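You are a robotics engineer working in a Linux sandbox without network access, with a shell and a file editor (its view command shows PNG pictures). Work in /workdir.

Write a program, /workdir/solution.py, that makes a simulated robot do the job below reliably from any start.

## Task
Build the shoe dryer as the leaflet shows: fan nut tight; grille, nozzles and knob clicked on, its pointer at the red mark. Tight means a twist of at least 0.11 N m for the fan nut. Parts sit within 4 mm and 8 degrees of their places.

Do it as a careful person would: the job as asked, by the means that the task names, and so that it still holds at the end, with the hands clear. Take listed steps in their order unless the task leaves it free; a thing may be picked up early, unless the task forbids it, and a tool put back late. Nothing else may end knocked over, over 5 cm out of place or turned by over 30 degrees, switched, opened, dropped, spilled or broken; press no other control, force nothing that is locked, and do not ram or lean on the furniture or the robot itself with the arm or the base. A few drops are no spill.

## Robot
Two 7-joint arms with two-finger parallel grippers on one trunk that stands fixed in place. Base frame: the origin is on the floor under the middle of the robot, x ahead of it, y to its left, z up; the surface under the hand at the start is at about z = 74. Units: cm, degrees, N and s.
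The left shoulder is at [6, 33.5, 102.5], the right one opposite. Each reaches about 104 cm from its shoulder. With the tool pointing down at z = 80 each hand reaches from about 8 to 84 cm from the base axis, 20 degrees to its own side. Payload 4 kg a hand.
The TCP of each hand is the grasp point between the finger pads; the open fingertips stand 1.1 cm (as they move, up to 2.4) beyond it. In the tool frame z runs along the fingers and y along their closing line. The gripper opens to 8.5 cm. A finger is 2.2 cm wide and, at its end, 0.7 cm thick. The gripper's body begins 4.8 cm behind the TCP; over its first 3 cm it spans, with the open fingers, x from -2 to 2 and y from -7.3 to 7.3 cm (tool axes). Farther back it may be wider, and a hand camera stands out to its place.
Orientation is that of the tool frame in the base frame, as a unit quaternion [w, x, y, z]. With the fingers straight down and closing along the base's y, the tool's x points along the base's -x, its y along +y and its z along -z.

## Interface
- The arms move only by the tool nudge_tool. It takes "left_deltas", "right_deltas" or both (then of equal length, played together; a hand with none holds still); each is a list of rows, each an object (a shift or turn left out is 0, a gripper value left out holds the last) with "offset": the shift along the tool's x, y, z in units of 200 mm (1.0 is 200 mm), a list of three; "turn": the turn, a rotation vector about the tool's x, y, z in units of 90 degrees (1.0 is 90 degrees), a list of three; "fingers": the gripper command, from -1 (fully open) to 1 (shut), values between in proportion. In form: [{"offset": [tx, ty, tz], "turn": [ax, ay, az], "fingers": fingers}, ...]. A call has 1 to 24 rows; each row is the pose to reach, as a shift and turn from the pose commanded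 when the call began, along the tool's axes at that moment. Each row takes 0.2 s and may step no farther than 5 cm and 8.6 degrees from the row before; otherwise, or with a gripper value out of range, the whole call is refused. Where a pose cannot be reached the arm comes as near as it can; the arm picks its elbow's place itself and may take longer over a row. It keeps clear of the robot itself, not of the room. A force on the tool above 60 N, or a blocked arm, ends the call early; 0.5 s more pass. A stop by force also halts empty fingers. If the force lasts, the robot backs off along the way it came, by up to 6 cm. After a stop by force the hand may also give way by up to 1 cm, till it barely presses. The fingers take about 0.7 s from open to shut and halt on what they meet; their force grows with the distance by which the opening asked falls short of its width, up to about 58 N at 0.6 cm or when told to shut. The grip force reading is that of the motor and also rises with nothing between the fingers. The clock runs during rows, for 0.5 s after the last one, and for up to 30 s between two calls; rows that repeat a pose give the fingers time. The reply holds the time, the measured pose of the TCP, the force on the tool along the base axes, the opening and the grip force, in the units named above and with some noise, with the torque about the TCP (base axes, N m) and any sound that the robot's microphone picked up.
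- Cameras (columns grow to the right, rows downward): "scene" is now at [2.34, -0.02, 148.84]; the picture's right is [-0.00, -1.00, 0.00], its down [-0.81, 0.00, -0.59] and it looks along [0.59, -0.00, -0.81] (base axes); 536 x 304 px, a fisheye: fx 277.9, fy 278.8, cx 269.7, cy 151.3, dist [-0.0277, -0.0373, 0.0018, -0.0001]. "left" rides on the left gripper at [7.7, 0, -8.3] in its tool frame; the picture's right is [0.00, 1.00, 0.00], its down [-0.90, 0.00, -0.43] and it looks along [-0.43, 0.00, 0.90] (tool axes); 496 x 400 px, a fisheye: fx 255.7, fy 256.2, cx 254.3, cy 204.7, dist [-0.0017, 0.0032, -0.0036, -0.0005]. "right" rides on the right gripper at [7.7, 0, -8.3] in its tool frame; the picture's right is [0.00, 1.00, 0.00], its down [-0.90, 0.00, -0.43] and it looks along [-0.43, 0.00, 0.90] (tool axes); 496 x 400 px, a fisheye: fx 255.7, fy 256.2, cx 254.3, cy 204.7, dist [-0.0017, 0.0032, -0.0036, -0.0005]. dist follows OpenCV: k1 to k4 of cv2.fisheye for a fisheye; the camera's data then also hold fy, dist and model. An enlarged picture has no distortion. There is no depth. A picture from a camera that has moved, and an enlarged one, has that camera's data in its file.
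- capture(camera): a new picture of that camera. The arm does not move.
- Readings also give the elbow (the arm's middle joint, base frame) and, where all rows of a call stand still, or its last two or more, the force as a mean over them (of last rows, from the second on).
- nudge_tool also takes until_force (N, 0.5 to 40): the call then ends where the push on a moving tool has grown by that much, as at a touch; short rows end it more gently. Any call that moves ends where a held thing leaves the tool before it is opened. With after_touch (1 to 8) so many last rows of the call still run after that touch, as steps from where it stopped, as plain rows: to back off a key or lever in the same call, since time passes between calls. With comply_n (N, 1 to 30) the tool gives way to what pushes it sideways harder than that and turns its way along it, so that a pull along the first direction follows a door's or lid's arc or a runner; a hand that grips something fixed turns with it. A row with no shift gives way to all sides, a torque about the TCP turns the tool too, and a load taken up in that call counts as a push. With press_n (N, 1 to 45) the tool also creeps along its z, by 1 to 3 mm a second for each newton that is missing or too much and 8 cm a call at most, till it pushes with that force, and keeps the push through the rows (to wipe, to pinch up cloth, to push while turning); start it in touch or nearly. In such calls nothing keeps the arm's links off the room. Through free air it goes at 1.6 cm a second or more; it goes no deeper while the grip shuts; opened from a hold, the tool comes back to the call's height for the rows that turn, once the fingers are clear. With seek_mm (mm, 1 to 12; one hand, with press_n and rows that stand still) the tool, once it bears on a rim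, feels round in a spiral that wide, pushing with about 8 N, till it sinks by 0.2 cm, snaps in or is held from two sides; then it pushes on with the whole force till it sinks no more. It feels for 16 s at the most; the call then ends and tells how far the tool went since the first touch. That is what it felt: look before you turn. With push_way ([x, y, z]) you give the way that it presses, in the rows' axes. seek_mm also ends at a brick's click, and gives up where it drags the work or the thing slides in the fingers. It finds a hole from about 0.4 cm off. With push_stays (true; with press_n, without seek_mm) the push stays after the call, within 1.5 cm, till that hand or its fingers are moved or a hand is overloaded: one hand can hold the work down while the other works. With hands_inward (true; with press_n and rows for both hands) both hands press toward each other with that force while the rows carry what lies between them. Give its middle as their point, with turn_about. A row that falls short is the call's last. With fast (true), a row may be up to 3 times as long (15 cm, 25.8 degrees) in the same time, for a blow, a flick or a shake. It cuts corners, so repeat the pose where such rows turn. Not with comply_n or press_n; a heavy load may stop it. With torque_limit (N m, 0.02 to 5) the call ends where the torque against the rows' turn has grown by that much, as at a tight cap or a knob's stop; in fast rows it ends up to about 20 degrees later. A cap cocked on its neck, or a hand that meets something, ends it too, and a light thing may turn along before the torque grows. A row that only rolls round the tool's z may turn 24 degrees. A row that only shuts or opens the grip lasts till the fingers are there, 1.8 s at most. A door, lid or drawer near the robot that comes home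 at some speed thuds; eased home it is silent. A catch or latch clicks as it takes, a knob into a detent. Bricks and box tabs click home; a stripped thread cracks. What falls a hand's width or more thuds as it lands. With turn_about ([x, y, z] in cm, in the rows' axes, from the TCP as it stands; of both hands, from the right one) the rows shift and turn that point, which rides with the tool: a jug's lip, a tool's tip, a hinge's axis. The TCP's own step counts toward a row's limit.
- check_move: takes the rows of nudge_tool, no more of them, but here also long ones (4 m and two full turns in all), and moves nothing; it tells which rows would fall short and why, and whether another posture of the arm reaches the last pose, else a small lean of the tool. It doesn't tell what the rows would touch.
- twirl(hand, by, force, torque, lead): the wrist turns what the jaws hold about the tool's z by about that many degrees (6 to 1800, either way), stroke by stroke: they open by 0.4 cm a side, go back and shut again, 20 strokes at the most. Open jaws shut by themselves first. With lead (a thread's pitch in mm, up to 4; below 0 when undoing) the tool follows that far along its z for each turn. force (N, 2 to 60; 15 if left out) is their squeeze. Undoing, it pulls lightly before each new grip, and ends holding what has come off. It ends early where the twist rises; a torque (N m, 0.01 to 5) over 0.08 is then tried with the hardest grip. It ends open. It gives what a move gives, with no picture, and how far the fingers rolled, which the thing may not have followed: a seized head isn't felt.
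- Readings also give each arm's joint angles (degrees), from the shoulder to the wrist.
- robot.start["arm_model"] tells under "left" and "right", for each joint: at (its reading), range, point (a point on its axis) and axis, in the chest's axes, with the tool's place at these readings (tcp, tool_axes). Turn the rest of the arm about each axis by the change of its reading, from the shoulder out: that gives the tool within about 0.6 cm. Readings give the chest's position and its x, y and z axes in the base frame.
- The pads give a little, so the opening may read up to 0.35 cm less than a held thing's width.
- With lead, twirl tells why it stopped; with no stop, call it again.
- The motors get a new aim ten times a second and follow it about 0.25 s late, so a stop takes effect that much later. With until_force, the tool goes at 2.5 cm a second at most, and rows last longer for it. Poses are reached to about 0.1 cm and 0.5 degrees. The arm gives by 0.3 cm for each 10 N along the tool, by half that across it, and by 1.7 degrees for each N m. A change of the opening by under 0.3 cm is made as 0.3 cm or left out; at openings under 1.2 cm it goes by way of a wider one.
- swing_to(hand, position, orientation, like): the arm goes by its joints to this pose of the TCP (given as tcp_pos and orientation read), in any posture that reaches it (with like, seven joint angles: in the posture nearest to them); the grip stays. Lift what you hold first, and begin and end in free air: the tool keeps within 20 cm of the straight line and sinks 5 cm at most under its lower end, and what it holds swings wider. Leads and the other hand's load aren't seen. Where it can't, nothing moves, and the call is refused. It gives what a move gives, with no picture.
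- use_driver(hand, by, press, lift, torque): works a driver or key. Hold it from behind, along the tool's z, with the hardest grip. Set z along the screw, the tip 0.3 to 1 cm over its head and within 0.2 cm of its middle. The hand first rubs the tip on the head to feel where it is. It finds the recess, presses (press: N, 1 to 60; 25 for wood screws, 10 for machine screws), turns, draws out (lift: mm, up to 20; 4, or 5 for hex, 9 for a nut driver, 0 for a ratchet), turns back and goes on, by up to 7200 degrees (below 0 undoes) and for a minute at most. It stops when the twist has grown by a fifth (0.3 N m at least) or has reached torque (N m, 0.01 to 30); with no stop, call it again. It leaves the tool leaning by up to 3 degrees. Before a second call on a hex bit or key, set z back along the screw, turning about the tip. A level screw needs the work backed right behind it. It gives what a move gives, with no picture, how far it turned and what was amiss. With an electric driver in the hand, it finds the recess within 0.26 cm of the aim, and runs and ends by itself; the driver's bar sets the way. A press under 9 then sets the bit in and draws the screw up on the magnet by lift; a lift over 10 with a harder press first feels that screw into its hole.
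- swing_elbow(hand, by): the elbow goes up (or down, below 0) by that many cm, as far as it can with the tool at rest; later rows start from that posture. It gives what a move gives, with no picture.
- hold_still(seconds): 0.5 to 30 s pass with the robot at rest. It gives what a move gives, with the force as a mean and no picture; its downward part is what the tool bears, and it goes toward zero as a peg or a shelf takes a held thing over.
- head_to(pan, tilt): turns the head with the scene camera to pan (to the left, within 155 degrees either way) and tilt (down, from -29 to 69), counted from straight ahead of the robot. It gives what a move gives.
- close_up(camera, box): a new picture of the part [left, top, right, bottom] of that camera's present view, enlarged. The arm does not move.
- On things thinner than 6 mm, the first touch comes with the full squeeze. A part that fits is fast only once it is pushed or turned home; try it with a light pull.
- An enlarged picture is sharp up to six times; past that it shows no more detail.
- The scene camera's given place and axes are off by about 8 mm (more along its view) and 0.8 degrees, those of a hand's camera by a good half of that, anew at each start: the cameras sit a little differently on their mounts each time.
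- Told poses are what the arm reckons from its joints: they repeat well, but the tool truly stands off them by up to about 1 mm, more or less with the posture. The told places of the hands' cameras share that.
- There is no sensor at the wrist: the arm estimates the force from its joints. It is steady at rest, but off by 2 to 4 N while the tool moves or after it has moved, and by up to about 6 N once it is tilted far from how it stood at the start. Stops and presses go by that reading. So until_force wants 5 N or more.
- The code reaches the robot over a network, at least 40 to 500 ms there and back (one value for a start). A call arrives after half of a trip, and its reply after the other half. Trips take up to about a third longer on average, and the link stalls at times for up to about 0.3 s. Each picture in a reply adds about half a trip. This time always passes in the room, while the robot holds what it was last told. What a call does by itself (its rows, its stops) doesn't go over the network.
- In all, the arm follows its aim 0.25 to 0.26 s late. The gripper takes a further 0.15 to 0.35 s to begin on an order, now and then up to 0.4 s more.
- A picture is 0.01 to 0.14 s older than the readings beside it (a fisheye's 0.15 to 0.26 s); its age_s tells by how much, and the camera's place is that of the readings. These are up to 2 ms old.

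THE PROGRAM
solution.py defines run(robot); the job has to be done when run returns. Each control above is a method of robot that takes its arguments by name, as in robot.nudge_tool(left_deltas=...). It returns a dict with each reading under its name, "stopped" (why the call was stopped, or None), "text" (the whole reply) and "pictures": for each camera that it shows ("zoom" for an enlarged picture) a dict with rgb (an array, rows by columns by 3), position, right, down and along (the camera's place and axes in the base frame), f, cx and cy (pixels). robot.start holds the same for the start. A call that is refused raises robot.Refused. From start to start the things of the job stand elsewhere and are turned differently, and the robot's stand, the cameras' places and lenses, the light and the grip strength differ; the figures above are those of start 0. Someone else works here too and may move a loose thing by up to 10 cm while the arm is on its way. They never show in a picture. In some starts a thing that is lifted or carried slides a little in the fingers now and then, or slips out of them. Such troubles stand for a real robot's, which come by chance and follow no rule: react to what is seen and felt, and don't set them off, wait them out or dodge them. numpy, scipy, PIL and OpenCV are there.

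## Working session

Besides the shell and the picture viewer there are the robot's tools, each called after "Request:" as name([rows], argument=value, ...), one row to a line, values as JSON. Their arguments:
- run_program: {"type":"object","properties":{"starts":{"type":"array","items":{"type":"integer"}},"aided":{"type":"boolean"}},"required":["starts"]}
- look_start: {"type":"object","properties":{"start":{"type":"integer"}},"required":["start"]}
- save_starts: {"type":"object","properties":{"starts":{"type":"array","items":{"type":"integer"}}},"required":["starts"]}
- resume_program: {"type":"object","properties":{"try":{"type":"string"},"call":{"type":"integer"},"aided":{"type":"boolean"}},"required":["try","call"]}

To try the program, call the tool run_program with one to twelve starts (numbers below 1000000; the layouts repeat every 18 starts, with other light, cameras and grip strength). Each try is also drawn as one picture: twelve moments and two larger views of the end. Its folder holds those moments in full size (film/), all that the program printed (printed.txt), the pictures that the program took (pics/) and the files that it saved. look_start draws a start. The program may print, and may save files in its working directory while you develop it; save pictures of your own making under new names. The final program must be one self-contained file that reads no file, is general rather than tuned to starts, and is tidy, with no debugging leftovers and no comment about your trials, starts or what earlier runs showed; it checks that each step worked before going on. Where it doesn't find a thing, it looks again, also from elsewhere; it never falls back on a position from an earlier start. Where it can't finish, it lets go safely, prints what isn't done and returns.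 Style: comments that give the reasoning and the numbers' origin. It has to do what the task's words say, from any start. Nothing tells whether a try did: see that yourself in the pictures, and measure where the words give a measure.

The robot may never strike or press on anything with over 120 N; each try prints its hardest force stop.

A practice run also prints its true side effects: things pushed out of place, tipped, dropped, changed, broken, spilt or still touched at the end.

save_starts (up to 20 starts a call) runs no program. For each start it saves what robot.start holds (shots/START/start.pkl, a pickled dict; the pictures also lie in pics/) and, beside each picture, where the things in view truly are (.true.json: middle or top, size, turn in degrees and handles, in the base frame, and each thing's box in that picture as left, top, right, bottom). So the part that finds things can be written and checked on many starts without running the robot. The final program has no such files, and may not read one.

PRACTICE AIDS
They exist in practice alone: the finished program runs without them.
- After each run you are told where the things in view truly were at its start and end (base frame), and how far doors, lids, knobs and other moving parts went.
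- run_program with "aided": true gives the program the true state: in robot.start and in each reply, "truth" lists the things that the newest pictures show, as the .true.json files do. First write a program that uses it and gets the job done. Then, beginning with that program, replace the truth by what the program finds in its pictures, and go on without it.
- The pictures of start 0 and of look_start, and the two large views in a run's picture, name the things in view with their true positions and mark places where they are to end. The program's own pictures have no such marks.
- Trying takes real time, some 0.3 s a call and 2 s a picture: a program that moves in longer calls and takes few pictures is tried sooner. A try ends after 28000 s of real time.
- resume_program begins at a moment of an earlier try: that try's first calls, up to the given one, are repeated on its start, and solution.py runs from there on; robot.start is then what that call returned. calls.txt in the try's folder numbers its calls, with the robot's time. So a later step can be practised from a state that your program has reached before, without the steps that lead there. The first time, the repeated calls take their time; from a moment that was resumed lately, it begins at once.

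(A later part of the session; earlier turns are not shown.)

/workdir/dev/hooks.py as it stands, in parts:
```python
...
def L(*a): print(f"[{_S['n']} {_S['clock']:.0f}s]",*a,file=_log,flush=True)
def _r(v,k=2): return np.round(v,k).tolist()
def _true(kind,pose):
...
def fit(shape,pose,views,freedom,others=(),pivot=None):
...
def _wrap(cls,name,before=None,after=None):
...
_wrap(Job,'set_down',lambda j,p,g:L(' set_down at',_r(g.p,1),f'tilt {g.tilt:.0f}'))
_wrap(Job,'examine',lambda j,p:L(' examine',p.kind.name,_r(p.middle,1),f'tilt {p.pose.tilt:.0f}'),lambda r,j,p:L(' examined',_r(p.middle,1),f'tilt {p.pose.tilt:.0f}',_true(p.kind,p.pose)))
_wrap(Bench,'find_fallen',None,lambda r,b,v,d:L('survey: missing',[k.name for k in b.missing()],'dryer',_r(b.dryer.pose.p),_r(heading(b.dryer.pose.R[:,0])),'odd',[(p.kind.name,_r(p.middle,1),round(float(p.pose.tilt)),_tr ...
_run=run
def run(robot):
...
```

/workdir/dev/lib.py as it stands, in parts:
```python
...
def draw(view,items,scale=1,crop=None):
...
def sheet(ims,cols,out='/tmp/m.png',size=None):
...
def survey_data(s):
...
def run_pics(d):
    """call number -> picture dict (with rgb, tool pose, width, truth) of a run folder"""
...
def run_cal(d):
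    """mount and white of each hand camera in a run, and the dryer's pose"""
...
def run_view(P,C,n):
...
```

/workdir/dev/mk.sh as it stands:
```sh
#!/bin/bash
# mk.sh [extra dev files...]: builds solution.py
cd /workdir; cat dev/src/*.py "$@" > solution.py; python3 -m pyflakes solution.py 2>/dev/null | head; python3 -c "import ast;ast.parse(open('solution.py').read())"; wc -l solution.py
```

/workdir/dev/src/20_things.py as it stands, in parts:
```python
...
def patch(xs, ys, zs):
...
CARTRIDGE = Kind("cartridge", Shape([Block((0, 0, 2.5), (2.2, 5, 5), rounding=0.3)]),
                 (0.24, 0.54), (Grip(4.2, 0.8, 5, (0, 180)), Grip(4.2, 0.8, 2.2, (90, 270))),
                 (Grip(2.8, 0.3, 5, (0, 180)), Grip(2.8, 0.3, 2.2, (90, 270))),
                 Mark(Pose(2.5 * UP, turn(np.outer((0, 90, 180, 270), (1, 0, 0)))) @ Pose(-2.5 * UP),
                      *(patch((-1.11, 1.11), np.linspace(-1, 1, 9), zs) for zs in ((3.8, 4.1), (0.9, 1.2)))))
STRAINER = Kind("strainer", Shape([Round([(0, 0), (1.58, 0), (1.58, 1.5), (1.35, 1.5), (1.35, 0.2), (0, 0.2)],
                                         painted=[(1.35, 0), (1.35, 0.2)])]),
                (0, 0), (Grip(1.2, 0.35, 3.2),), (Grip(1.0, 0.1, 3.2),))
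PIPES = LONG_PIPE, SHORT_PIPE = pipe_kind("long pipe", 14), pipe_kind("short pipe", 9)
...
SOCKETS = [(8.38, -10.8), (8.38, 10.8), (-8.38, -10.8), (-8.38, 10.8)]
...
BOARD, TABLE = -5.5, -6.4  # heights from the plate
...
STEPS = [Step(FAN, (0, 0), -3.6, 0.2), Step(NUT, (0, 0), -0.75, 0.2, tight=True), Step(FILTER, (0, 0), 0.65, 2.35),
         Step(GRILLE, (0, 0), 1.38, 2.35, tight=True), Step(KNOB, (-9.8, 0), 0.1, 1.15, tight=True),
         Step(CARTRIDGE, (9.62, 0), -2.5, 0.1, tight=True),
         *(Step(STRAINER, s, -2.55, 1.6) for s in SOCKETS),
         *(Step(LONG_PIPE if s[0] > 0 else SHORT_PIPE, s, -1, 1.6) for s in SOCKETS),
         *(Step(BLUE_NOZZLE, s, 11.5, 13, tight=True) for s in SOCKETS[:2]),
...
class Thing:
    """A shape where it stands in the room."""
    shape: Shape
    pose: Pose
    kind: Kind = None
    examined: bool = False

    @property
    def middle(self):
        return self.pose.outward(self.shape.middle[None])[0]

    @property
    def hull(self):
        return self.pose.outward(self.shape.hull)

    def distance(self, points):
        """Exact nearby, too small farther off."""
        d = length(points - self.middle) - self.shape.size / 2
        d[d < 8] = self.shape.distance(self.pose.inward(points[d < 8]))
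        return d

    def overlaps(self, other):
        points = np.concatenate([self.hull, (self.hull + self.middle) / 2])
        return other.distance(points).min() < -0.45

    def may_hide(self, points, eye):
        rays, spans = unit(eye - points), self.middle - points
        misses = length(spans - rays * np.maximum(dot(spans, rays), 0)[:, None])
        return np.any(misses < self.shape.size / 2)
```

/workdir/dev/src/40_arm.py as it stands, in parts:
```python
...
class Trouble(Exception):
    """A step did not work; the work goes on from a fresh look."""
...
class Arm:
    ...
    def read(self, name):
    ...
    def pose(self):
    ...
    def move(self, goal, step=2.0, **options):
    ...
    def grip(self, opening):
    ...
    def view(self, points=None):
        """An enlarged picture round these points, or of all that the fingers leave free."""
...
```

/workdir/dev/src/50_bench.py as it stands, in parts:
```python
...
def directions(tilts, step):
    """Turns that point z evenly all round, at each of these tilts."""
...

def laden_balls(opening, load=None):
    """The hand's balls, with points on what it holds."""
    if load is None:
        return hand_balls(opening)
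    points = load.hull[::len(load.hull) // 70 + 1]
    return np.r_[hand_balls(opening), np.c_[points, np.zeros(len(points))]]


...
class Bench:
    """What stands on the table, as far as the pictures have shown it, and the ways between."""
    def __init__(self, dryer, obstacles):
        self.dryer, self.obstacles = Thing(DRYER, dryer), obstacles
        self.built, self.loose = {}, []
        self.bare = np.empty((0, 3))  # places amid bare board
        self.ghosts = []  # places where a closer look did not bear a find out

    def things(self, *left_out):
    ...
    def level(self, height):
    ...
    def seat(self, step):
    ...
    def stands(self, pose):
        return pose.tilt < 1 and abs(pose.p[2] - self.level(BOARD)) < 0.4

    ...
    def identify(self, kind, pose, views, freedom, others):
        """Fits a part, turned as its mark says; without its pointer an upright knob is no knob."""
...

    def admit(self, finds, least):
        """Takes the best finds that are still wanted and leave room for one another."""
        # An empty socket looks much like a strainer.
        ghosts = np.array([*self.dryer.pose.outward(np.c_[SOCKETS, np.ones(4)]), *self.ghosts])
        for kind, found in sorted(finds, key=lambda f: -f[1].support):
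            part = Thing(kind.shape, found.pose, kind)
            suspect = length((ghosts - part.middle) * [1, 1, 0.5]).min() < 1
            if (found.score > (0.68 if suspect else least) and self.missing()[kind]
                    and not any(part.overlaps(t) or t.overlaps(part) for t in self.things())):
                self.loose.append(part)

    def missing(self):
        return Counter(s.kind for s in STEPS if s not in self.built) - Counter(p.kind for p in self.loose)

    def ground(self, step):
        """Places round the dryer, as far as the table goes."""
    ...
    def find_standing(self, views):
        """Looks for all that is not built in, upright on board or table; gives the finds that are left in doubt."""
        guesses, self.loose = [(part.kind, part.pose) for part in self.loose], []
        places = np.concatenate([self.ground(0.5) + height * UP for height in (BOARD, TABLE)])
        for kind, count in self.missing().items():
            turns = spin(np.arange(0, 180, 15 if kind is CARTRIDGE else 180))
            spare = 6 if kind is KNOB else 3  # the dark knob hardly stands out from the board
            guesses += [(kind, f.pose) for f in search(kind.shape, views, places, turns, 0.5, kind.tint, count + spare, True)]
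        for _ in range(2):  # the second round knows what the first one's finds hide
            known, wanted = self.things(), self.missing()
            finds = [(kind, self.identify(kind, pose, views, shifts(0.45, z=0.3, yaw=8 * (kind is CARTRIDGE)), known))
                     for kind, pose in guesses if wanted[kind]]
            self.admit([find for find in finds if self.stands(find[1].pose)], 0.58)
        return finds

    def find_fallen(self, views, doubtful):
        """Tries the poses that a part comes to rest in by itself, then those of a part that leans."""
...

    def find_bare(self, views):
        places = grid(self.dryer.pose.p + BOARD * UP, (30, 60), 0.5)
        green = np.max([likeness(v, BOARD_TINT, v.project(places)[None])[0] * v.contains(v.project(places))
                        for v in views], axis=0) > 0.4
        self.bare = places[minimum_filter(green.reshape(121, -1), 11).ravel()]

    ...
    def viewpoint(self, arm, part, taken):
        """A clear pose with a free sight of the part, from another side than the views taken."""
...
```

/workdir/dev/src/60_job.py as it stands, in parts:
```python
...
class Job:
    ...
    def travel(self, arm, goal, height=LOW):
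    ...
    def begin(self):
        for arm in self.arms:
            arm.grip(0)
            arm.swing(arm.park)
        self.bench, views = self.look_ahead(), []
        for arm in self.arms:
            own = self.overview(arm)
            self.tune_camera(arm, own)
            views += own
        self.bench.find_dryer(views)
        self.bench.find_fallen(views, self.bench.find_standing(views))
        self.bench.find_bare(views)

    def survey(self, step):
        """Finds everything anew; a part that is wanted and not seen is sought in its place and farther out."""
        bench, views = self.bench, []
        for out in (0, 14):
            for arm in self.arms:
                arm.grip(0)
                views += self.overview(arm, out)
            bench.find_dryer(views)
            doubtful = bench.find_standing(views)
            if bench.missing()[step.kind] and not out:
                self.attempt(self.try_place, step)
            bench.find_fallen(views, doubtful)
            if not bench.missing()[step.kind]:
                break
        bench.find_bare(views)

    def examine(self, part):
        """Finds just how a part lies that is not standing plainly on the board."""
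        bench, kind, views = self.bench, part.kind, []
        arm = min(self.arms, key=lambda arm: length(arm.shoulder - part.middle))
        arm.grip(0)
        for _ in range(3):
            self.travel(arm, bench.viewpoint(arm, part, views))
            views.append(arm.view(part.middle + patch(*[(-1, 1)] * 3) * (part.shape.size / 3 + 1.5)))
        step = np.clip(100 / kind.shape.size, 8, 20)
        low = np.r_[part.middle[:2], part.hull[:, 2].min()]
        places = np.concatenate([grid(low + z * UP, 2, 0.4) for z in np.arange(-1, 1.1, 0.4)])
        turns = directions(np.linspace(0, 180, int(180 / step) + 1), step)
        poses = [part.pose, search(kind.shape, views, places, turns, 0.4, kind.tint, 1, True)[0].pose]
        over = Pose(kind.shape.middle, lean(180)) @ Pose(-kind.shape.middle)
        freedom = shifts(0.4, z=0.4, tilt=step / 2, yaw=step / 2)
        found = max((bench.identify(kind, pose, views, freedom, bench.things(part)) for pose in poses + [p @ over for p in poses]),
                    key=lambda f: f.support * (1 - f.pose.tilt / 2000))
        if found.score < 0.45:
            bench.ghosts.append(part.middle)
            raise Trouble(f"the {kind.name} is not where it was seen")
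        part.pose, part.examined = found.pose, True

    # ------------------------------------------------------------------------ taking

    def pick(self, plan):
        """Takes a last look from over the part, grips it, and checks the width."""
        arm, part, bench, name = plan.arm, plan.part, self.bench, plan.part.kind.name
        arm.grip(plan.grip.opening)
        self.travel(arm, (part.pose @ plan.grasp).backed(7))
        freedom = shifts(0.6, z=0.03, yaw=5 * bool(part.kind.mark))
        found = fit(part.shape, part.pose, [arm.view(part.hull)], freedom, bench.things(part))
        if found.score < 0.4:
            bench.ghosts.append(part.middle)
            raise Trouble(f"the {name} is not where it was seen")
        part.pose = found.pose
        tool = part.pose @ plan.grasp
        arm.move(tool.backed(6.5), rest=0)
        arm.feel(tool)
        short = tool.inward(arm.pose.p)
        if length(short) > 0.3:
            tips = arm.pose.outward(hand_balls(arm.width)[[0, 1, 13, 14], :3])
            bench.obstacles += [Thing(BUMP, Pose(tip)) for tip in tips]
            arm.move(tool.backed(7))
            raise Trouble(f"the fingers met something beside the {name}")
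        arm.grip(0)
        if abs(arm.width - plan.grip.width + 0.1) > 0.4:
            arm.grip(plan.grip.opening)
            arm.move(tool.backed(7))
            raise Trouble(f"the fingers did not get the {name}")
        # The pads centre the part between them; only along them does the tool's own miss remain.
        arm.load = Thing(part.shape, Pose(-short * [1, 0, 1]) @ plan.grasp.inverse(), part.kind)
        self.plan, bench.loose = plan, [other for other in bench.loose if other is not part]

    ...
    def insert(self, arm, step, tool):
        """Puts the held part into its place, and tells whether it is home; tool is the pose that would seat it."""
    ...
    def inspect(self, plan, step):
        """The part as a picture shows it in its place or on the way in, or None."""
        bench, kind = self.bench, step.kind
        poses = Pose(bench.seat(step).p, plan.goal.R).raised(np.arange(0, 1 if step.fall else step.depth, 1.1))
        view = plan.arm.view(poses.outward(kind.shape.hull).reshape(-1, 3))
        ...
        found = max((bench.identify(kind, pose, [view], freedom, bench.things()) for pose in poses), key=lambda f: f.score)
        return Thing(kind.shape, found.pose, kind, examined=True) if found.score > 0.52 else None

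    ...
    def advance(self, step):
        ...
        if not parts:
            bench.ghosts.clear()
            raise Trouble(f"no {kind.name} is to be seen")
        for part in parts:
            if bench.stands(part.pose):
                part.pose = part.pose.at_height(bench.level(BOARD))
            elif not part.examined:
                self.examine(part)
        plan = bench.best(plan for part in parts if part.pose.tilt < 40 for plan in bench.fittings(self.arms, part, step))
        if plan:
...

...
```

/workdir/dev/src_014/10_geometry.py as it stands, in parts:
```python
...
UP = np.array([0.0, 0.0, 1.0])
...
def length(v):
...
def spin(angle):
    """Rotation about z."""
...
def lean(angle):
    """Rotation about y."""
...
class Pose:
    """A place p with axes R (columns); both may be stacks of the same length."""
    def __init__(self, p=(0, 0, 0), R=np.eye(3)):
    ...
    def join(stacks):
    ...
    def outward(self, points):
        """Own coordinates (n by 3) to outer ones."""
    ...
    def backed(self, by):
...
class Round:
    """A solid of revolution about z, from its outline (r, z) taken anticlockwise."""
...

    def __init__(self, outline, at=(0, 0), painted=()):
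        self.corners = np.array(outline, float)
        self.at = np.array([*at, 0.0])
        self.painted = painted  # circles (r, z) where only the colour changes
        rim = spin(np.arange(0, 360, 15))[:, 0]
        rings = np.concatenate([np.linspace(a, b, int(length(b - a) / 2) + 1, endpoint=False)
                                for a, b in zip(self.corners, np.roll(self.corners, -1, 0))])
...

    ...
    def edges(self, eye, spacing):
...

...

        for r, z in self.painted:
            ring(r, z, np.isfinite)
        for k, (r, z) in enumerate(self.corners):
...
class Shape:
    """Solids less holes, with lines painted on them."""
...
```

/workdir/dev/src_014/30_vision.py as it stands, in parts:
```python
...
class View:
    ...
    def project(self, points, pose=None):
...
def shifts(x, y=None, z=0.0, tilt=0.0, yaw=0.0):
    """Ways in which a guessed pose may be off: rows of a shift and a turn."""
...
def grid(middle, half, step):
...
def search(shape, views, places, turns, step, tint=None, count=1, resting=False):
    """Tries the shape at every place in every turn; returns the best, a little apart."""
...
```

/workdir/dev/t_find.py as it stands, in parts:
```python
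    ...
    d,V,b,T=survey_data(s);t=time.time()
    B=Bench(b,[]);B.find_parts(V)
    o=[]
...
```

```bash
cd /workdir && sed -i 's/B=Bench(b,\[\]);B.find_parts(V)/B=Bench(b,[]);B.find_fallen(V,B.find_standing(V));B.find_bare(V)/; s/^    print(.   best rejected.*$//' dev/t_find.py && (python3 dev/t_find.py 12 13 7 > /tmp/a.txt & python3 dev/t_find.py 14 8 11 > /tmp/b.txt; wait; cat /tmp/a.txt /tmp/b.txt | cut -c1-520); cat > /tmp/t.py <<'E'
exec(open('/workdir/dev/lib.py').read())
d='/workdir/runs/014_start12';P=run_pics(d);C=run_cal(d);b=Pose(*C['dryer'])
V=[run_view(P,C,n) for n in P if 192<n<=212 or 172<n<=192]
for VV in (V[:8],V):
  B=Bench(b,[])
  for s in STEPS[:3]: B.built[s]=Thing(s.kind.shape,B.seat(s),s.kind)
  B.find_fallen(VV,B.find_standing(VV));print(len(VV),B.missing(),[(p.middle.round(1),round(p.pose.tilt)) for p in B.loose if p.kind is STRAINER])
E
python3 /tmp/t.py
```

```text
12 20s missing [] bare 2673 | grill 0.70[0.10], fan w 0.77[0.08], long  0.71[0.04], short 0.69[0.04], knob 0.95[0.11] yaw0, short 0.69[0.03], long  0.71[0.05], filte 0.61[0.04], blue  0.75[0.02], orang 0.79[47.  26.5 78.1], blue  0.79[0.04], orang 0.74[47.  41.6 78. ], strai 0.66[0.06], fan n 0.82[0.09], strai 0.59[0.02], strai 0.61[0.21], cartr 0.86[0.12] yaw0, strai 0.66[0.06]
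13 31s missing [] bare 2926 | grill 0.75[0.10], fan w 0.81[0.10], short 0.74[0.02], knob 1.06[0.09] yaw1, long  0.69[0.02], long  0.71[0.03], filte 0.65[0.07], blue  0.81[0.04], orang 0.79[47.  31.5 78. ], blue  0.79[0.04], cartr 0.72[0.08] yaw-1, strai 0.63[0.42], orang 0.69[47.  46.5 77.9], fan n 0.85[0.09], strai 0.68[0.09], strai 0.60[0.05], strai 0.64[0.11], short 0.59[0.36] tilt83 hd-3
7 29s missing [] bare 2668 | grill 0.69[0.07], fan w 0.75[0.06], knob 0.99[0.06] yaw-0, short 0.71[0.09], filte 0.61[0.07], orang 0.79[52.  16.5 78.1], long  0.68[0.06], blue  0.75[0.08], strai 0.61[0.11], long  0.66[0.08], strai 0.62[0.15], short 0.60[0.06], blue  0.76[0.09], strai 0.62[0.20], fan n 0.73[0.08], strai 0.60[0.27], cartr 0.74[0.01] yaw-2, orang 0.80[49.2 32.  77.3] tilt86 hd98
14 51s missing [] bare 2263 | grill 0.69[0.05], fan w 0.79[0.03], knob 1.01[0.04] yaw-0, short 0.58[0.02], blue  0.71[0.06], filte 0.58[0.22], cartr 0.84[0.03] yaw-179, blue  0.76[0.10], orang 0.73[47.1 26.5 78. ], fan n 0.73[0.11], orang 0.66[47.1 41.5 77.8], strai 0.60[0.29], strai 0.58[0.34], strai 0.60[0.29], strai 0.59[0.38], long  0.58[0.03], long  0.56[0.11], short 0.53[0.10]
8 30s missing [] bare 2711 | grill 0.76[0.10], fan w 0.81[0.10], filte 0.66[0.17], knob 1.02[0.07] yaw-4, short 0.68[0.04], long  0.67[0.07], strai 0.64[0.10], blue  0.74[0.08], short 0.60[0.07], long  0.70[0.04], orang 0.70[52.  21.5 78.1], blue  0.75[0.02], fan n 0.78[0.13], strai 0.58[0.08], cartr 0.80[0.09] yaw1, strai 0.62[0.39], strai 0.60[0.25], orang 0.74[57.4 36.6 77.5] tilt90 hd91
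11 37s missing [] bare 2786 | grill 0.72[0.07], fan w 0.80[0.08], knob 1.03[0.07] yaw-1, strai 0.62[0.06], long  0.72[0.04], short 0.71[0.02], blue  0.75[0.02], orang 0.74[57.  21.5 78.1], blue  0.76[0.06], strai 0.61[0.09], long  0.68[0.03], strai 0.66[0.05], cartr 0.88[0.09] yaw-1, fan n 0.79[0.03], strai 0.62[0.19], filte 0.62[0.10], short 0.58[0.07], orang 0.74[55.  36.6 77.5] tilt90 hd-91
8 Counter() [(array([37.4, 33. , 75.4]), 0), (array([39.8, 42.2, 75.4]), 0), (array([37.5, 19. , 75.3]), 0), (array([61. , 42.5, 75.6]), 0)]
16 Counter() [(array([37.5, 33. , 75.4]), 0), (array([39.8, 42.2, 75.4]), 0), (array([37.5, 33. , 75.4]), 0), (array([39.8, 42.2, 75.4]), 0)]
```

```bash
cd /workdir && python3 - <<'E'
def sub(f,a,b,cnt=1):
    s=open(f).read();assert a in s,(f,a);open(f,'w').write(s.replace(a,b) if cnt==0 else s.replace(a,b,cnt))
G='dev/src/10_geometry.py';T='dev/src/20_things.py'
sub(G,'def __init__(self, outline, at=(0, 0), painted=()):','def __init__(self, outline, at=(0, 0), painted=(), faint=()):')
sub(G,'''        self.painted = painted  # circles (r, z) where only the colour changes
''','''        self.painted = painted  # circles (r, z) where only the colour changes
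        self.faint = faint  # the like, but they show only from close by
''')
sub(G,'''        for r, z in self.painted:
''','''        for r, z in (*self.painted, *(self.faint if spacing < 0.14 else ())):
''')
sub(T,'painted=[(1.35, 0), (1.35, 0.2)])]),','painted=[(1.35, 0)], faint=[(1.35, 0.2)])]),')
sub(T,'''        return other.distance(points).min() < -0.45
''','''        concentric = length(self.middle - other.middle) < min(self.shape.size, other.shape.size, 6) / 3  # as thin walls may be
        return concentric or other.distance(points).min() < -0.45
''')
E
(python3 dev/t_find.py 12 13 > /tmp/a.txt & python3 dev/t_find.py 14 8 > /tmp/b.txt; wait; cat /tmp/a.txt /tmp/b.txt | tr ',' '\n' | grep "missing\|strai" | cut -c1-40 | tr '\n' ' ');python3 /tmp/t.py
```

```text
12 18s missing [] bare 2673 | grill 0.70  strai 0.62[0.03]  strai 0.69[0.06]  strai 0.64[0.07]  strai 0.59[0.01] 13 25s missing [] bare 2926 | grill 0.75  strai 0.65[0.38]  strai 0.65[0.04]  strai 0.69[0.07]  strai 0.67[0.24] 14 50s missing [] bare 2263 | grill 0.69  strai 0.59[0.49]  strai 0.61[0.31]  strai 0.60[0.41]  strai 0.68[64.6  5.2 76.2] tilt92 hd0 8 23s missing [] bare 2711 | grill 0.76[  strai 0.67[0.10]  strai 0.63[0.08]  strai 0.67[0.37]  strai 0.64[0.32] 8 Counter() [(array([37.5, 19. , 75.3]), 0), (array([37.5, 33. , 75.3]), 0), (array([39.8, 42.2, 75.4]), 0), (array([61. , 42.5, 75.6]), 0)]
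16 Counter() [(array([37.7, 18.9, 75.4]), 0), (array([37.5, 33. , 75.4]), 0), (array([39.8, 42.2, 75.4]), 0), (array([61. , 42.5, 75.6]), 0)]
```

```bash
cd /workdir && cat > /tmp/t.py <<'E'
exec(open('/workdir/dev/lib.py').read())
shapes={'solid':Shape([Round([(0,0),(1.58,0),(1.58,1.5),(0,1.5)],painted=[(1.35,1.5)])]),'cup':STRAINER.shape,
'cup2':Shape([Round([(0,0),(1.58,0),(1.58,1.5),(1.35,1.5),(1.35,.2),(0,.2)])])}
ims=[]
for s in(14,13,8):
    d,V,b,T=survey_data(s)
    for t in T:
        if t['name']=='lint strainer':
            p=Pose(np.array(t['centre'])-.75*UP);o=[]
            for n,sh in shapes.items():
                for z in(.3,.05):
                    f=fit(sh,Pose(p.p+[.2,.1,0]),V,shifts(.45,z=z));o.append(f'{n}{z} {f.score:.2f} {length((f.pose.p-p.p)[:2]):.2f} {f.pose.p[2]-p.p[2]:.2f} n{f.count}|')
            print(s,*o)
            if s==14:
              for v in V[:4]:
                u=v.project(np.array([t['centre']]))[0].astype(int)
                if (u>32).all() and (u<v.size-32).all():
                    im=draw(v,[(STRAINER.shape,p)],4);ims.append(im[u[1]*4-120:u[1]*4+120,u[0]*4-120:u[0]*4+120])
sheet(ims[:12],6)
E
python3 /tmp/t.py
```

```text
14 solid0.3 0.56 0.22 -0.38 n193| solid0.05 0.53 0.45 -0.01 n196| cup0.3 0.56 0.22 -0.38 n193| cup0.05 0.53 0.45 -0.01 n196| cup20.3 0.56 0.22 -0.38 n193| cup20.05 0.53 0.45 -0.01 n196|
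14 solid0.3 0.59 0.54 -0.15 n107| solid0.05 0.61 0.30 0.00 n105| cup0.3 0.59 0.54 -0.15 n107| cup0.05 0.61 0.30 0.00 n105| cup20.3 0.59 0.54 -0.15 n107| cup20.05 0.61 0.30 0.00 n105|
14 solid0.3 0.60 0.53 -0.14 n125| solid0.05 0.58 0.57 -0.01 n125| cup0.3 0.60 0.53 -0.14 n125| cup0.05 0.58 0.57 -0.01 n125| cup20.3 0.60 0.53 -0.14 n125| cup20.05 0.58 0.57 -0.01 n125|
14 solid0.3 0.60 0.55 -0.11 n108| solid0.05 0.59 0.60 -0.01 n107| cup0.3 0.60 0.55 -0.11 n108| cup0.05 0.59 0.60 -0.01 n107| cup20.3 0.60 0.55 -0.11 n108| cup20.05 0.59 0.60 -0.01 n107|
13 solid0.3 0.69 0.09 -0.19 n109| solid0.05 0.66 0.20 -0.00 n107| cup0.3 0.69 0.09 -0.19 n109| cup0.05 0.66 0.20 -0.00 n107| cup20.3 0.69 0.09 -0.19 n109| cup20.05 0.66 0.20 -0.00 n107|
13 solid0.3 0.66 0.22 -0.18 n125| solid0.05 0.65 0.04 -0.00 n125| cup0.3 0.66 0.22 -0.18 n125| cup0.05 0.65 0.04 -0.00 n125| cup20.3 0.66 0.22 -0.18 n125| cup20.05 0.65 0.04 -0.00 n125|
13 solid0.3 0.67 0.25 -0.18 n108| solid0.05 0.63 0.32 -0.00 n108| cup0.3 0.67 0.25 -0.18 n108| cup0.05 0.63 0.32 -0.00 n108| cup20.3 0.67 0.25 -0.18 n108| cup20.05 0.63 0.32 -0.00 n108|
13 solid0.3 0.66 0.32 -0.15 n143| solid0.05 0.65 0.39 -0.01 n143| cup0.3 0.66 0.32 -0.15 n143| cup0.05 0.65 0.39 -0.01 n143| cup20.3 0.66 0.32 -0.15 n143| cup20.05 0.65 0.39 -0.01 n143|
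8 solid0.3 0.67 0.10 -0.24 n224| solid0.05 0.62 0.09 -0.02 n227| cup0.3 0.67 0.10 -0.24 n224| cup0.05 0.62 0.09 -0.02 n227| cup20.3 0.67 0.10 -0.24 n224| cup20.05 0.62 0.09 -0.02 n227|
8 solid0.3 0.63 0.20 -0.28 n182| solid0.05 0.58 0.30 -0.01 n178| cup0.3 0.63 0.20 -0.28 n182| cup0.05 0.58 0.30 -0.01 n178| cup20.3 0.63 0.20 -0.28 n182| cup20.05 0.58 0.30 -0.01 n178|
8 solid0.3 0.67 0.37 -0.04 n143| solid0.05 0.67 0.39 -0.00 n143| cup0.3 0.67 0.37 -0.04 n143| cup0.05 0.67 0.39 -0.00 n143| cup20.3 0.67 0.37 -0.04 n143| cup20.05 0.67 0.39 -0.00 n143|
8 solid0.3 0.63 0.37 -0.10 n141| solid0.05 0.64 0.40 -0.00 n141| cup0.3 0.63 0.37 -0.10 n141| cup0.05 0.64 0.40 -0.00 n141| cup20.3 0.63 0.37 -0.10 n141| cup20.05 0.64 0.40 -0.00 n141|
```

View /tmp/m.png

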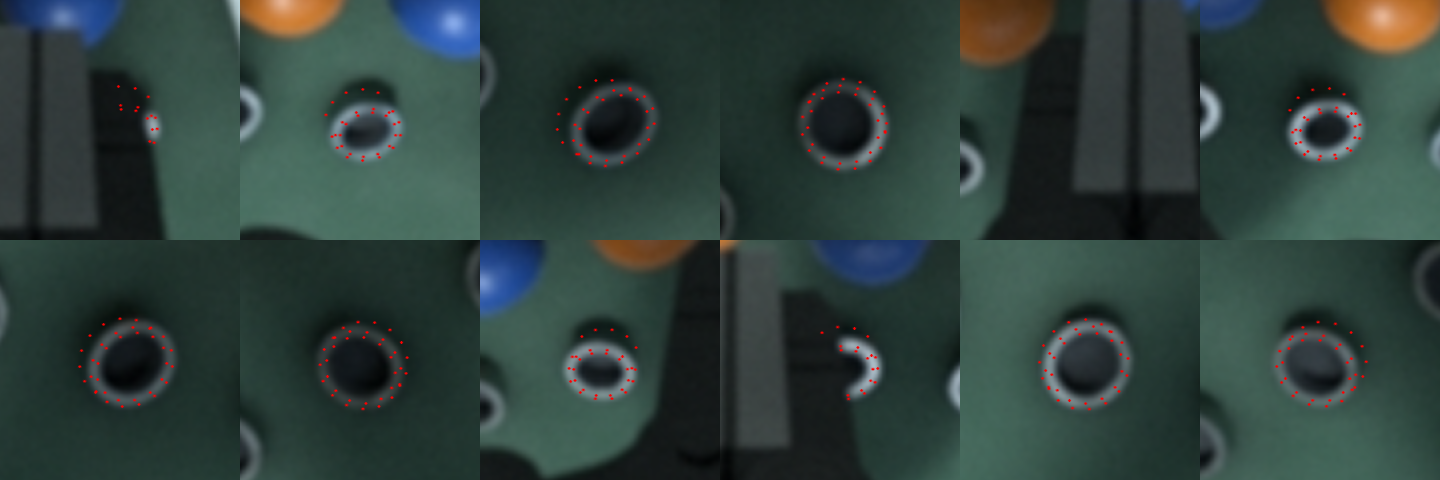

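```bash
cd /workdir && python3 - <<'E'
def sub(f,a,b,cnt=1):
    s=open(f).read();assert a in s,(f,a);open(f,'w').write(s.replace(a,b) if cnt==0 else s.replace(a,b,cnt))
B='dev/src/50_bench.py';J='dev/src/60_job.py';T='dev/src/20_things.py'
s=open(B).read()
a=s.index('    def admit');b=s.index('    def missing')
s=s[:a]+'''    def admit(self, finds, least):
        """Takes, and returns, the best finds that are still wanted and leave room for one another."""
        sockets, before = self.dryer.pose.outward(np.c_[SOCKETS, np.ones(4)]), len(self.loose)
        for kind, found in sorted(finds, key=lambda f: -f[1].support):
            part = Thing(kind.shape, found.pose, kind)
            # An empty socket passes for a strainer with up to 0.6.
            if (found.score > (0.68 if near(part.middle, sockets) else least) and self.missing()[kind]
                    and not any(part.overlaps(t) or t.overlaps(part) for t in self.things())):
                self.loose.append(part)
        return self.loose[before:]

'''+s[b:]
a=s.index('        for _ in range(2):  # the second round');b=s.index('    def find_bare')
s=s[:a]+'''        for least in (0.58, 0.54):  # the second round knows what the first one's finds hide
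            known, wanted = self.things(), self.missing()
            finds = [(kind, self.identify(kind, pose, views, shifts(0.45, z=0.3, yaw=8 * (kind is CARTRIDGE)), known))
                     for kind, pose in guesses if wanted[kind]]
            self.admit([(kind, f) for kind, f in finds if self.stands(f.pose) and not near(f.pose.p, self.doubts)], least)
        return finds

    def find_fallen(self, views, leaning):
        """Tries the missing parts in the poses that they come to rest in by themselves, or leaning on something."""
        top, known, finds = grid(self.dryer.pose.p, 15, 0.7), self.things(), []
        places = np.concatenate([self.ground(0.7) + (BOARD - 0.4) * UP] + [top + z * UP for z in np.arange(-3.5, 4, 0.9)])
        places = places[np.min([t.distance(places + UP) for t in known], axis=0) > 0.3]
        for kind in self.missing():
            step = np.clip(130 / kind.shape.size, 9, 25)
            turns = directions(np.arange(step, 180, step) if leaning else (0, 86, 180), step)
            if kind is CARTRIDGE:
                turns = np.concatenate([turns, turns @ spin(90)])
            freedom = shifts(0.5, z=0.5, tilt=step / 2, yaw=step / 2)
            finds += [(kind, self.identify(kind, rough.pose, views, freedom, known))
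                      for rough in search(kind.shape, views, places, turns, 0.7, kind.tint, 10, True)]
        return finds

'''+s[b:]
s=s.replace('''        self.ghosts = []  # places where a closer look did not bear a find out''','''        self.doubts = []  # places where a part was not as it had seemed from afar''')
s=s.replace("abs(pose.p[2] - self.level(BOARD)) < 0.4","abs(pose.p[2] - self.level(BOARD)) < 0.45")
s=s.replace('''def laden_balls(''','''def near(point, places):
    """Within 1 cm across and 2 cm in height, which pictures from above tell less well."""
    return any(length((point - place) * [1, 1, 0.5]) < 1 for place in places)


def laden_balls(''')
open(B,'w').write(s)
sub(T,"    examined: bool = False\n","")
s=open(J).read()
s=s.replace('''        self.bench.find_fallen(views, self.bench.find_standing(views))
''','''        self.follow_up(views, self.bench.find_standing(views))
''').replace("            bench.find_fallen(views, doubtful)\n","            self.follow_up(views, doubtful)\n")
a=s.index('    def examine');b=s.index('    # ------------------------------------------------------------------------ taking')
s=s[:a]+'''    def follow_up(self, views, finds):
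        """Looks from close by at whatever may be one of the parts that do not stand plainly on the board."""
        bench, tried = self.bench, []
        for leaning in (False, True):
            finds = finds + bench.find_fallen(views, leaning)
            for _ in range(3):
                fresh = [(kind, f) for kind, f in finds if not near(Thing(kind.shape, f.pose).middle, tried)]
                for part in bench.admit(fresh, 0.45):
                    tried.append(part.middle)
                    closer = []
                    with suppress(Trouble):
                        closer = [(part.kind, self.examine(part))]
                    bench.loose.remove(part)
                    bench.admit(closer, 0.5)

    def examine(self, part):
        """Finds from three sides just how a part lies, and which way up."""
        bench, kind, views = self.bench, part.kind, []
        arm = min(self.arms, key=lambda arm: length(arm.shoulder - part.middle))
        for _ in range(3):
            self.travel(arm, bench.viewpoint(arm, part, views))
            views.append(arm.view(part.middle + patch(*[(-1, 1)] * 3) * (part.shape.size / 3 + 1.5)))
        step = np.clip(100 / kind.shape.size, 8, 20)
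        low = np.r_[part.middle[:2], part.hull[:, 2].min()]
        places = np.concatenate([grid(low + z * UP, 2, 0.4) for z in np.arange(-1, 1.1, 0.4)])
        turns = directions(np.linspace(0, 180, int(180 / step) + 1), step)
        poses = [part.pose, search(kind.shape, views, places, turns, 0.4, kind.tint, 1, True)[0].pose]
        over = Pose(kind.shape.middle, lean(180)) @ Pose(-kind.shape.middle)
        freedom = shifts(0.4, z=0.4, tilt=step / 2, yaw=step / 2)
        return max((bench.identify(kind, pose, views, freedom, bench.things(part)) for pose in poses + [p @ over for p in poses]),
                   key=lambda f: f.support * (1 - f.pose.tilt / 2000))

'''+s[b:]
s=s.replace('''            bench.ghosts.append(part.middle)
            raise Trouble(f"the {name} is not where''','''            bench.doubts.append(part.pose.p)
            raise Trouble(f"the {name} is not where''')
s=s.replace('''            arm.grip(plan.grip.opening)
            arm.move(tool.backed(7))
            raise''','''            bench.doubts.append(part.pose.p)
            arm.grip(plan.grip.opening)
            arm.move(tool.backed(7))
            raise''')
s=s.replace("freedom = shifts(0.6, z=0.03, yaw=5","freedom = shifts(0.8, z=0.03, yaw=5")
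s=s.replace(", kind, examined=True)",", kind)")
s=s.replace('''            bench.ghosts.clear()
''','')
s=s.replace('''            elif not part.examined:
                self.examine(part)
''','')
open(J,'w').write(s)
# standing finds are put on the board when they are admitted
H='dev/hooks.py'
s=open(H).read()
s=s.replace("_wrap(Bench,'find_fallen',None,lambda r,b,v,d:L('survey: missing',[k.name for k in b.missing()],","_wrap(Job,'follow_up',None,lambda r,j,v,d:_sv(j.bench))\n_sv=(lambda b:L('survey: missing',[k.name for k in b.missing()],")
s=s.replace("""lambda r,j,p:L(' examined',_r(p.middle,1),f'tilt {p.pose.tilt:.0f}',_true(p.kind,p.pose)))""","""lambda r,j,p:L(' examined',_r(Thing(p.shape,r.pose).middle,1),f'score {r.score:.2f} tilt {r.pose.tilt:.0f}',_true(p.kind,r.pose)))""")
open(H,'w').write(s)
E
cat > dev/t_find.py <<'E'
import sys;sys.path.insert(0,'/workdir/dev')
from lib import *
NM={'fan wheel':'fan wheel','fan nut':'fan nut','dust filter':'filter','fan grille':'grille','timer knob':'knob','scent cartridge':'cartridge','lint strainer':'strainer','short air pipe':'short pipe','long air pipe':'long pipe','blue shoe nozzle':'blue nozzle','orange shoe nozzle':'orange nozzle'}
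_ad=Bench.admit
def admit(self,finds,least):
    new=_ad(self,finds,least)
    for k,f in finds:
        for p in new:
            if p.pose is f.pose: p.score=f.score
    self.rej=getattr(self,'rej',[])+[(round(f.score,2),k.name) for k,f in finds if not any(Thing(k.shape,f.pose).overlaps(t) or t.overlaps(Thing(k.shape,f.pose)) for t in self.things())]
    return new
Bench.admit=admit
for s in map(int,sys.argv[1:]):
    d,V,b,T=survey_data(s);t=time.time()
    B=Bench(b,[]);D=B.find_standing(V);m=[k.name for k in B.missing()];rej=sorted(B.rej)[::-1][:3];B.admit(D+B.find_fallen(V,False),.45);B.find_bare(V)
    o=[]
    for p in B.loose:
        c=[x for x in T if NM[x['name']]==p.kind.name]
        x=min(c,key=lambda x:length(p.middle-x['centre'])) if c else None
        e=length((p.middle-x['centre'])[:2]) if x else 0
        if e>.35 or p.score<.6 or p.pose.tilt>1: o.append(f"{p.kind.name[:5]} {p.score:.2f}"+(f"[{e:.2f}]" if e<1 else f"{p.middle.round(1)}")+(f" tilt{p.pose.tilt:.0f}" if p.pose.tilt>1 else ''))
    print(s,f'{time.time()-t:.0f}s','not standing',m,'rej',[(float(a),b) for a,b in rej],'missing',[k.name for k in B.missing()],'|',', '.join(o))
    pickle.dump((b.p,b.R,[(p.kind.name,p.pose.p,p.pose.R) for p in B.loose],B.bare),open(f'/tmp/bench{s}.pkl','wb'))
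E
(python3 dev/t_find.py 2 3 5 6 7 8 > /tmp/a.txt 2>&1 & python3 dev/t_find.py 10 11 12 13 14 16 > /tmp/b.txt 2>&1; wait; cat /tmp/a.txt /tmp/b.txt)
```

```text
2 17s not standing [] rej [(0.16, 'long pipe'), (0.02, 'knob')] missing [] | 
3 30s not standing ['long pipe'] rej [(0.55, 'short pipe'), (0.54, 'short pipe'), (0.54, 'short pipe')] missing [] | 
5 22s not standing ['strainer'] rej [(0.53, 'strainer'), (0.53, 'strainer'), (0.21, 'knob')] missing [] | filte 0.59[0.18], strai 0.67[64.5  5.4 76.1] tilt92
6 17s not standing [] rej [(0.57, 'strainer'), (0.33, 'long pipe'), (0.29, 'long pipe')] missing [] | strai 0.63[0.35], strai 0.62[0.37], strai 0.57[0.18]
7 24s not standing ['orange nozzle'] rej [(0.31, 'orange nozzle'), (0.31, 'orange nozzle'), (0.2, 'fan nut')] missing [] | short 0.60[0.06], orang 0.80[0.00] tilt86
8 24s not standing ['orange nozzle'] rej [(0.32, 'short pipe'), (0.27, 'short pipe'), (0.26, 'long pipe')] missing [] | short 0.60[0.07], strai 0.67[0.37], orang 0.74[0.00] tilt90
10 17s not standing [] rej [(0.3, 'long pipe'), (0.25, 'short pipe'), (0.17, 'fan nut')] missing [] | 
11 22s not standing ['orange nozzle'] rej [(0.57, 'filter'), (0.57, 'filter'), (0.5, 'short pipe')] missing [] | short 0.58[0.07], orang 0.74[0.00] tilt90
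12 17s not standing [] rej [(0.55, 'strainer'), (0.24, 'long pipe'), (0.2, 'knob')] missing [] | strai 0.59[0.01]
13 26s not standing ['short pipe'] rej [(0.27, 'long pipe'), (0.25, 'long pipe'), (0.21, 'long pipe')] missing [] | strai 0.65[0.38], short 0.59[0.36] tilt83
14 28s not standing ['short pipe'] rej [(0.58, 'long pipe'), (0.56, 'strainer'), (0.56, 'long pipe')] missing [] | short 0.58[0.02], filte 0.58[0.22], strai 0.59[0.49], strai 0.60[0.41], long  0.58[0.03], strai 0.56[0.21], long  0.56[0.06], short 0.53[0.10]
16 17s not standing [] rej [(0.55, 'short pipe'), (0.37, 'strainer'), (0.33, 'strainer')] missing [] | long  0.59[0.03], strai 0.58[0.32], short 0.59[0.17]
```

```bash
cd /workdir && sed -i 's/for least in (0.58, 0.54):  # the second round knows what the first one.s finds hide/for least in (0.58, 0.47):  # chance gives up to 0.4; the second round knows what the first one'"'"'s finds hide/' dev/src/50_bench.py && grep -n "for least in" dev/src/50_bench.py && python3 dev/t_find.py 3 5 && dev/mk.sh dev/hooks.py && python3 - <<'E'
import subprocess
print(subprocess.run("python3 -c \"import solution\" ; rm -f log.txt; date",shell=True,capture_output=True,text=True,cwd='/workdir'))
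E
```

```text
126:        for least in (0.58, 0.47):  # chance gives up to 0.4; the second round knows what the first one's finds hide
3 35s not standing ['long pipe'] rej [(0.55, 'short pipe'), (0.54, 'short pipe'), (0.54, 'short pipe')] missing [] | 
5 18s not standing [] rej [(0.53, 'strainer'), (0.21, 'knob'), (0.17, 'fan nut')] missing [] | filte 0.59[0.18], strai 0.53[0.39]
1622 solution.py
CompletedProcess(args='python3 -c "import solution" ; rm -f log.txt; date', returncode=0, stdout='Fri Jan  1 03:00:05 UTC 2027\n', stderr='')
```

```bash
cd /workdir && cat > /tmp/t.py <<'E'
exec(open('/workdir/dev/lib.py').read())
d,V,b,T=survey_data(3)
B=Bench(b,[]);D=B.find_standing(V)
print([(p.kind.name,p.pose.p.round(1)) for p in B.loose if p.kind in PIPES])
print([(k.name,round(f.score,2),f.pose.p.round(2),f.count) for k,f in D])
print([(t['name'],t['centre']) for t in T if 'pipe' in t['name']])
E
python3 /tmp/t.py
```

```text
[('short pipe', array([67.4, 28.9, 75. ])), ('long pipe', array([67.5, 35.9, 74.9])), ('short pipe', array([67.5, 42.9, 74.9]))]
[('long pipe', np.float64(0.78), array([67.5 , 35.86, 74.91]), 168), ('long pipe', np.float64(0.63), array([67.53, 50.03, 74.1 ]), 92), ('long pipe', np.float64(0.36), array([67.57, 42.84, 74.86]), 95), ('long pipe', np.float64(0.22), array([67.29, 30.73, 73.96]), 148), ('long pipe', np.float64(0.19), array([ 78.74, -37.9 ,  74.89]), 112), ('short pipe', np.float64(0.77), array([67.46, 28.87, 74.96]), 184), ('short pipe', np.float64(0.7), array([67.54, 42.86, 74.86]), 98), ('short pipe', np.float64(0.54), array([67.48, 51.23, 74.85]), 93), ('short pipe', np.float64(0.18), array([67.4 , 34.01, 74.05]), 91), ('short pipe', np.float64(0.36), array([67.55, 35.76, 74.87]), 72)]
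[('long air pipe', [67.5, 50.0, 81.9]), ('long air pipe', [67.5, 36.0, 81.9]), ('short air pipe', [67.5, 29.0, 79.4]), ('short air pipe', [67.5, 43.0, 79.4])]
```

```bash
cd /workdir && python3 - <<'E'
def sub(f,a,b,cnt=1):
    s=open(f).read();assert a in s,(f,a);open(f,'w').write(s.replace(a,b) if cnt==0 else s.replace(a,b,cnt))
B='dev/src/50_bench.py'
sub(B,"        places = np.concatenate([self.ground(0.5) + height * UP for height in (BOARD, TABLE)])\n","        places = self.ground(0.5) + BOARD * UP\n")
sub(B,"upright on board or table;","upright on the board;")
E
(python3 dev/t_find.py 2 3 5 6 7 8 > /tmp/a.txt 2>&1 & python3 dev/t_find.py 10 11 12 13 14 16 > /tmp/b.txt 2>&1; wait; cat /tmp/a.txt /tmp/b.txt | sed 's/rej.*missing/missing/'); dev/mk.sh dev/hooks.py
```

```text
2 13s not standing [] missing [] | 
3 12s not standing [] missing [] | 
5 11s not standing [] missing [] | filte 0.59[0.18], strai 0.53[0.39]
6 11s not standing [] missing [] | strai 0.63[0.35], strai 0.62[0.37], strai 0.57[0.18]
7 17s not standing ['orange nozzle'] missing [] | short 0.60[0.06], orang 0.80[0.00] tilt86
8 17s not standing ['orange nozzle'] missing [] | short 0.60[0.07], strai 0.67[0.37], orang 0.74[0.00] tilt90
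10 12s not standing [] missing [] | 
11 19s not standing ['orange nozzle'] missing [] | filte 0.58[0.04], short 0.58[0.07], orang 0.74[0.00] tilt90
12 10s not standing [] missing [] | strai 0.59[0.01]
13 20s not standing ['short pipe'] missing [] | strai 0.65[0.38], short 0.59[0.36] tilt83
14 11s not standing [] missing [] | filte 0.60[0.20], short 0.58[0.02], strai 0.59[0.49], strai 0.60[0.41], long  0.58[0.03], short 0.53[0.10], strai 0.56[0.21], long  0.56[0.06]
16 10s not standing [] missing [] | long  0.59[0.03], strai 0.58[0.32], short 0.59[0.17]
1622 solution.py
```

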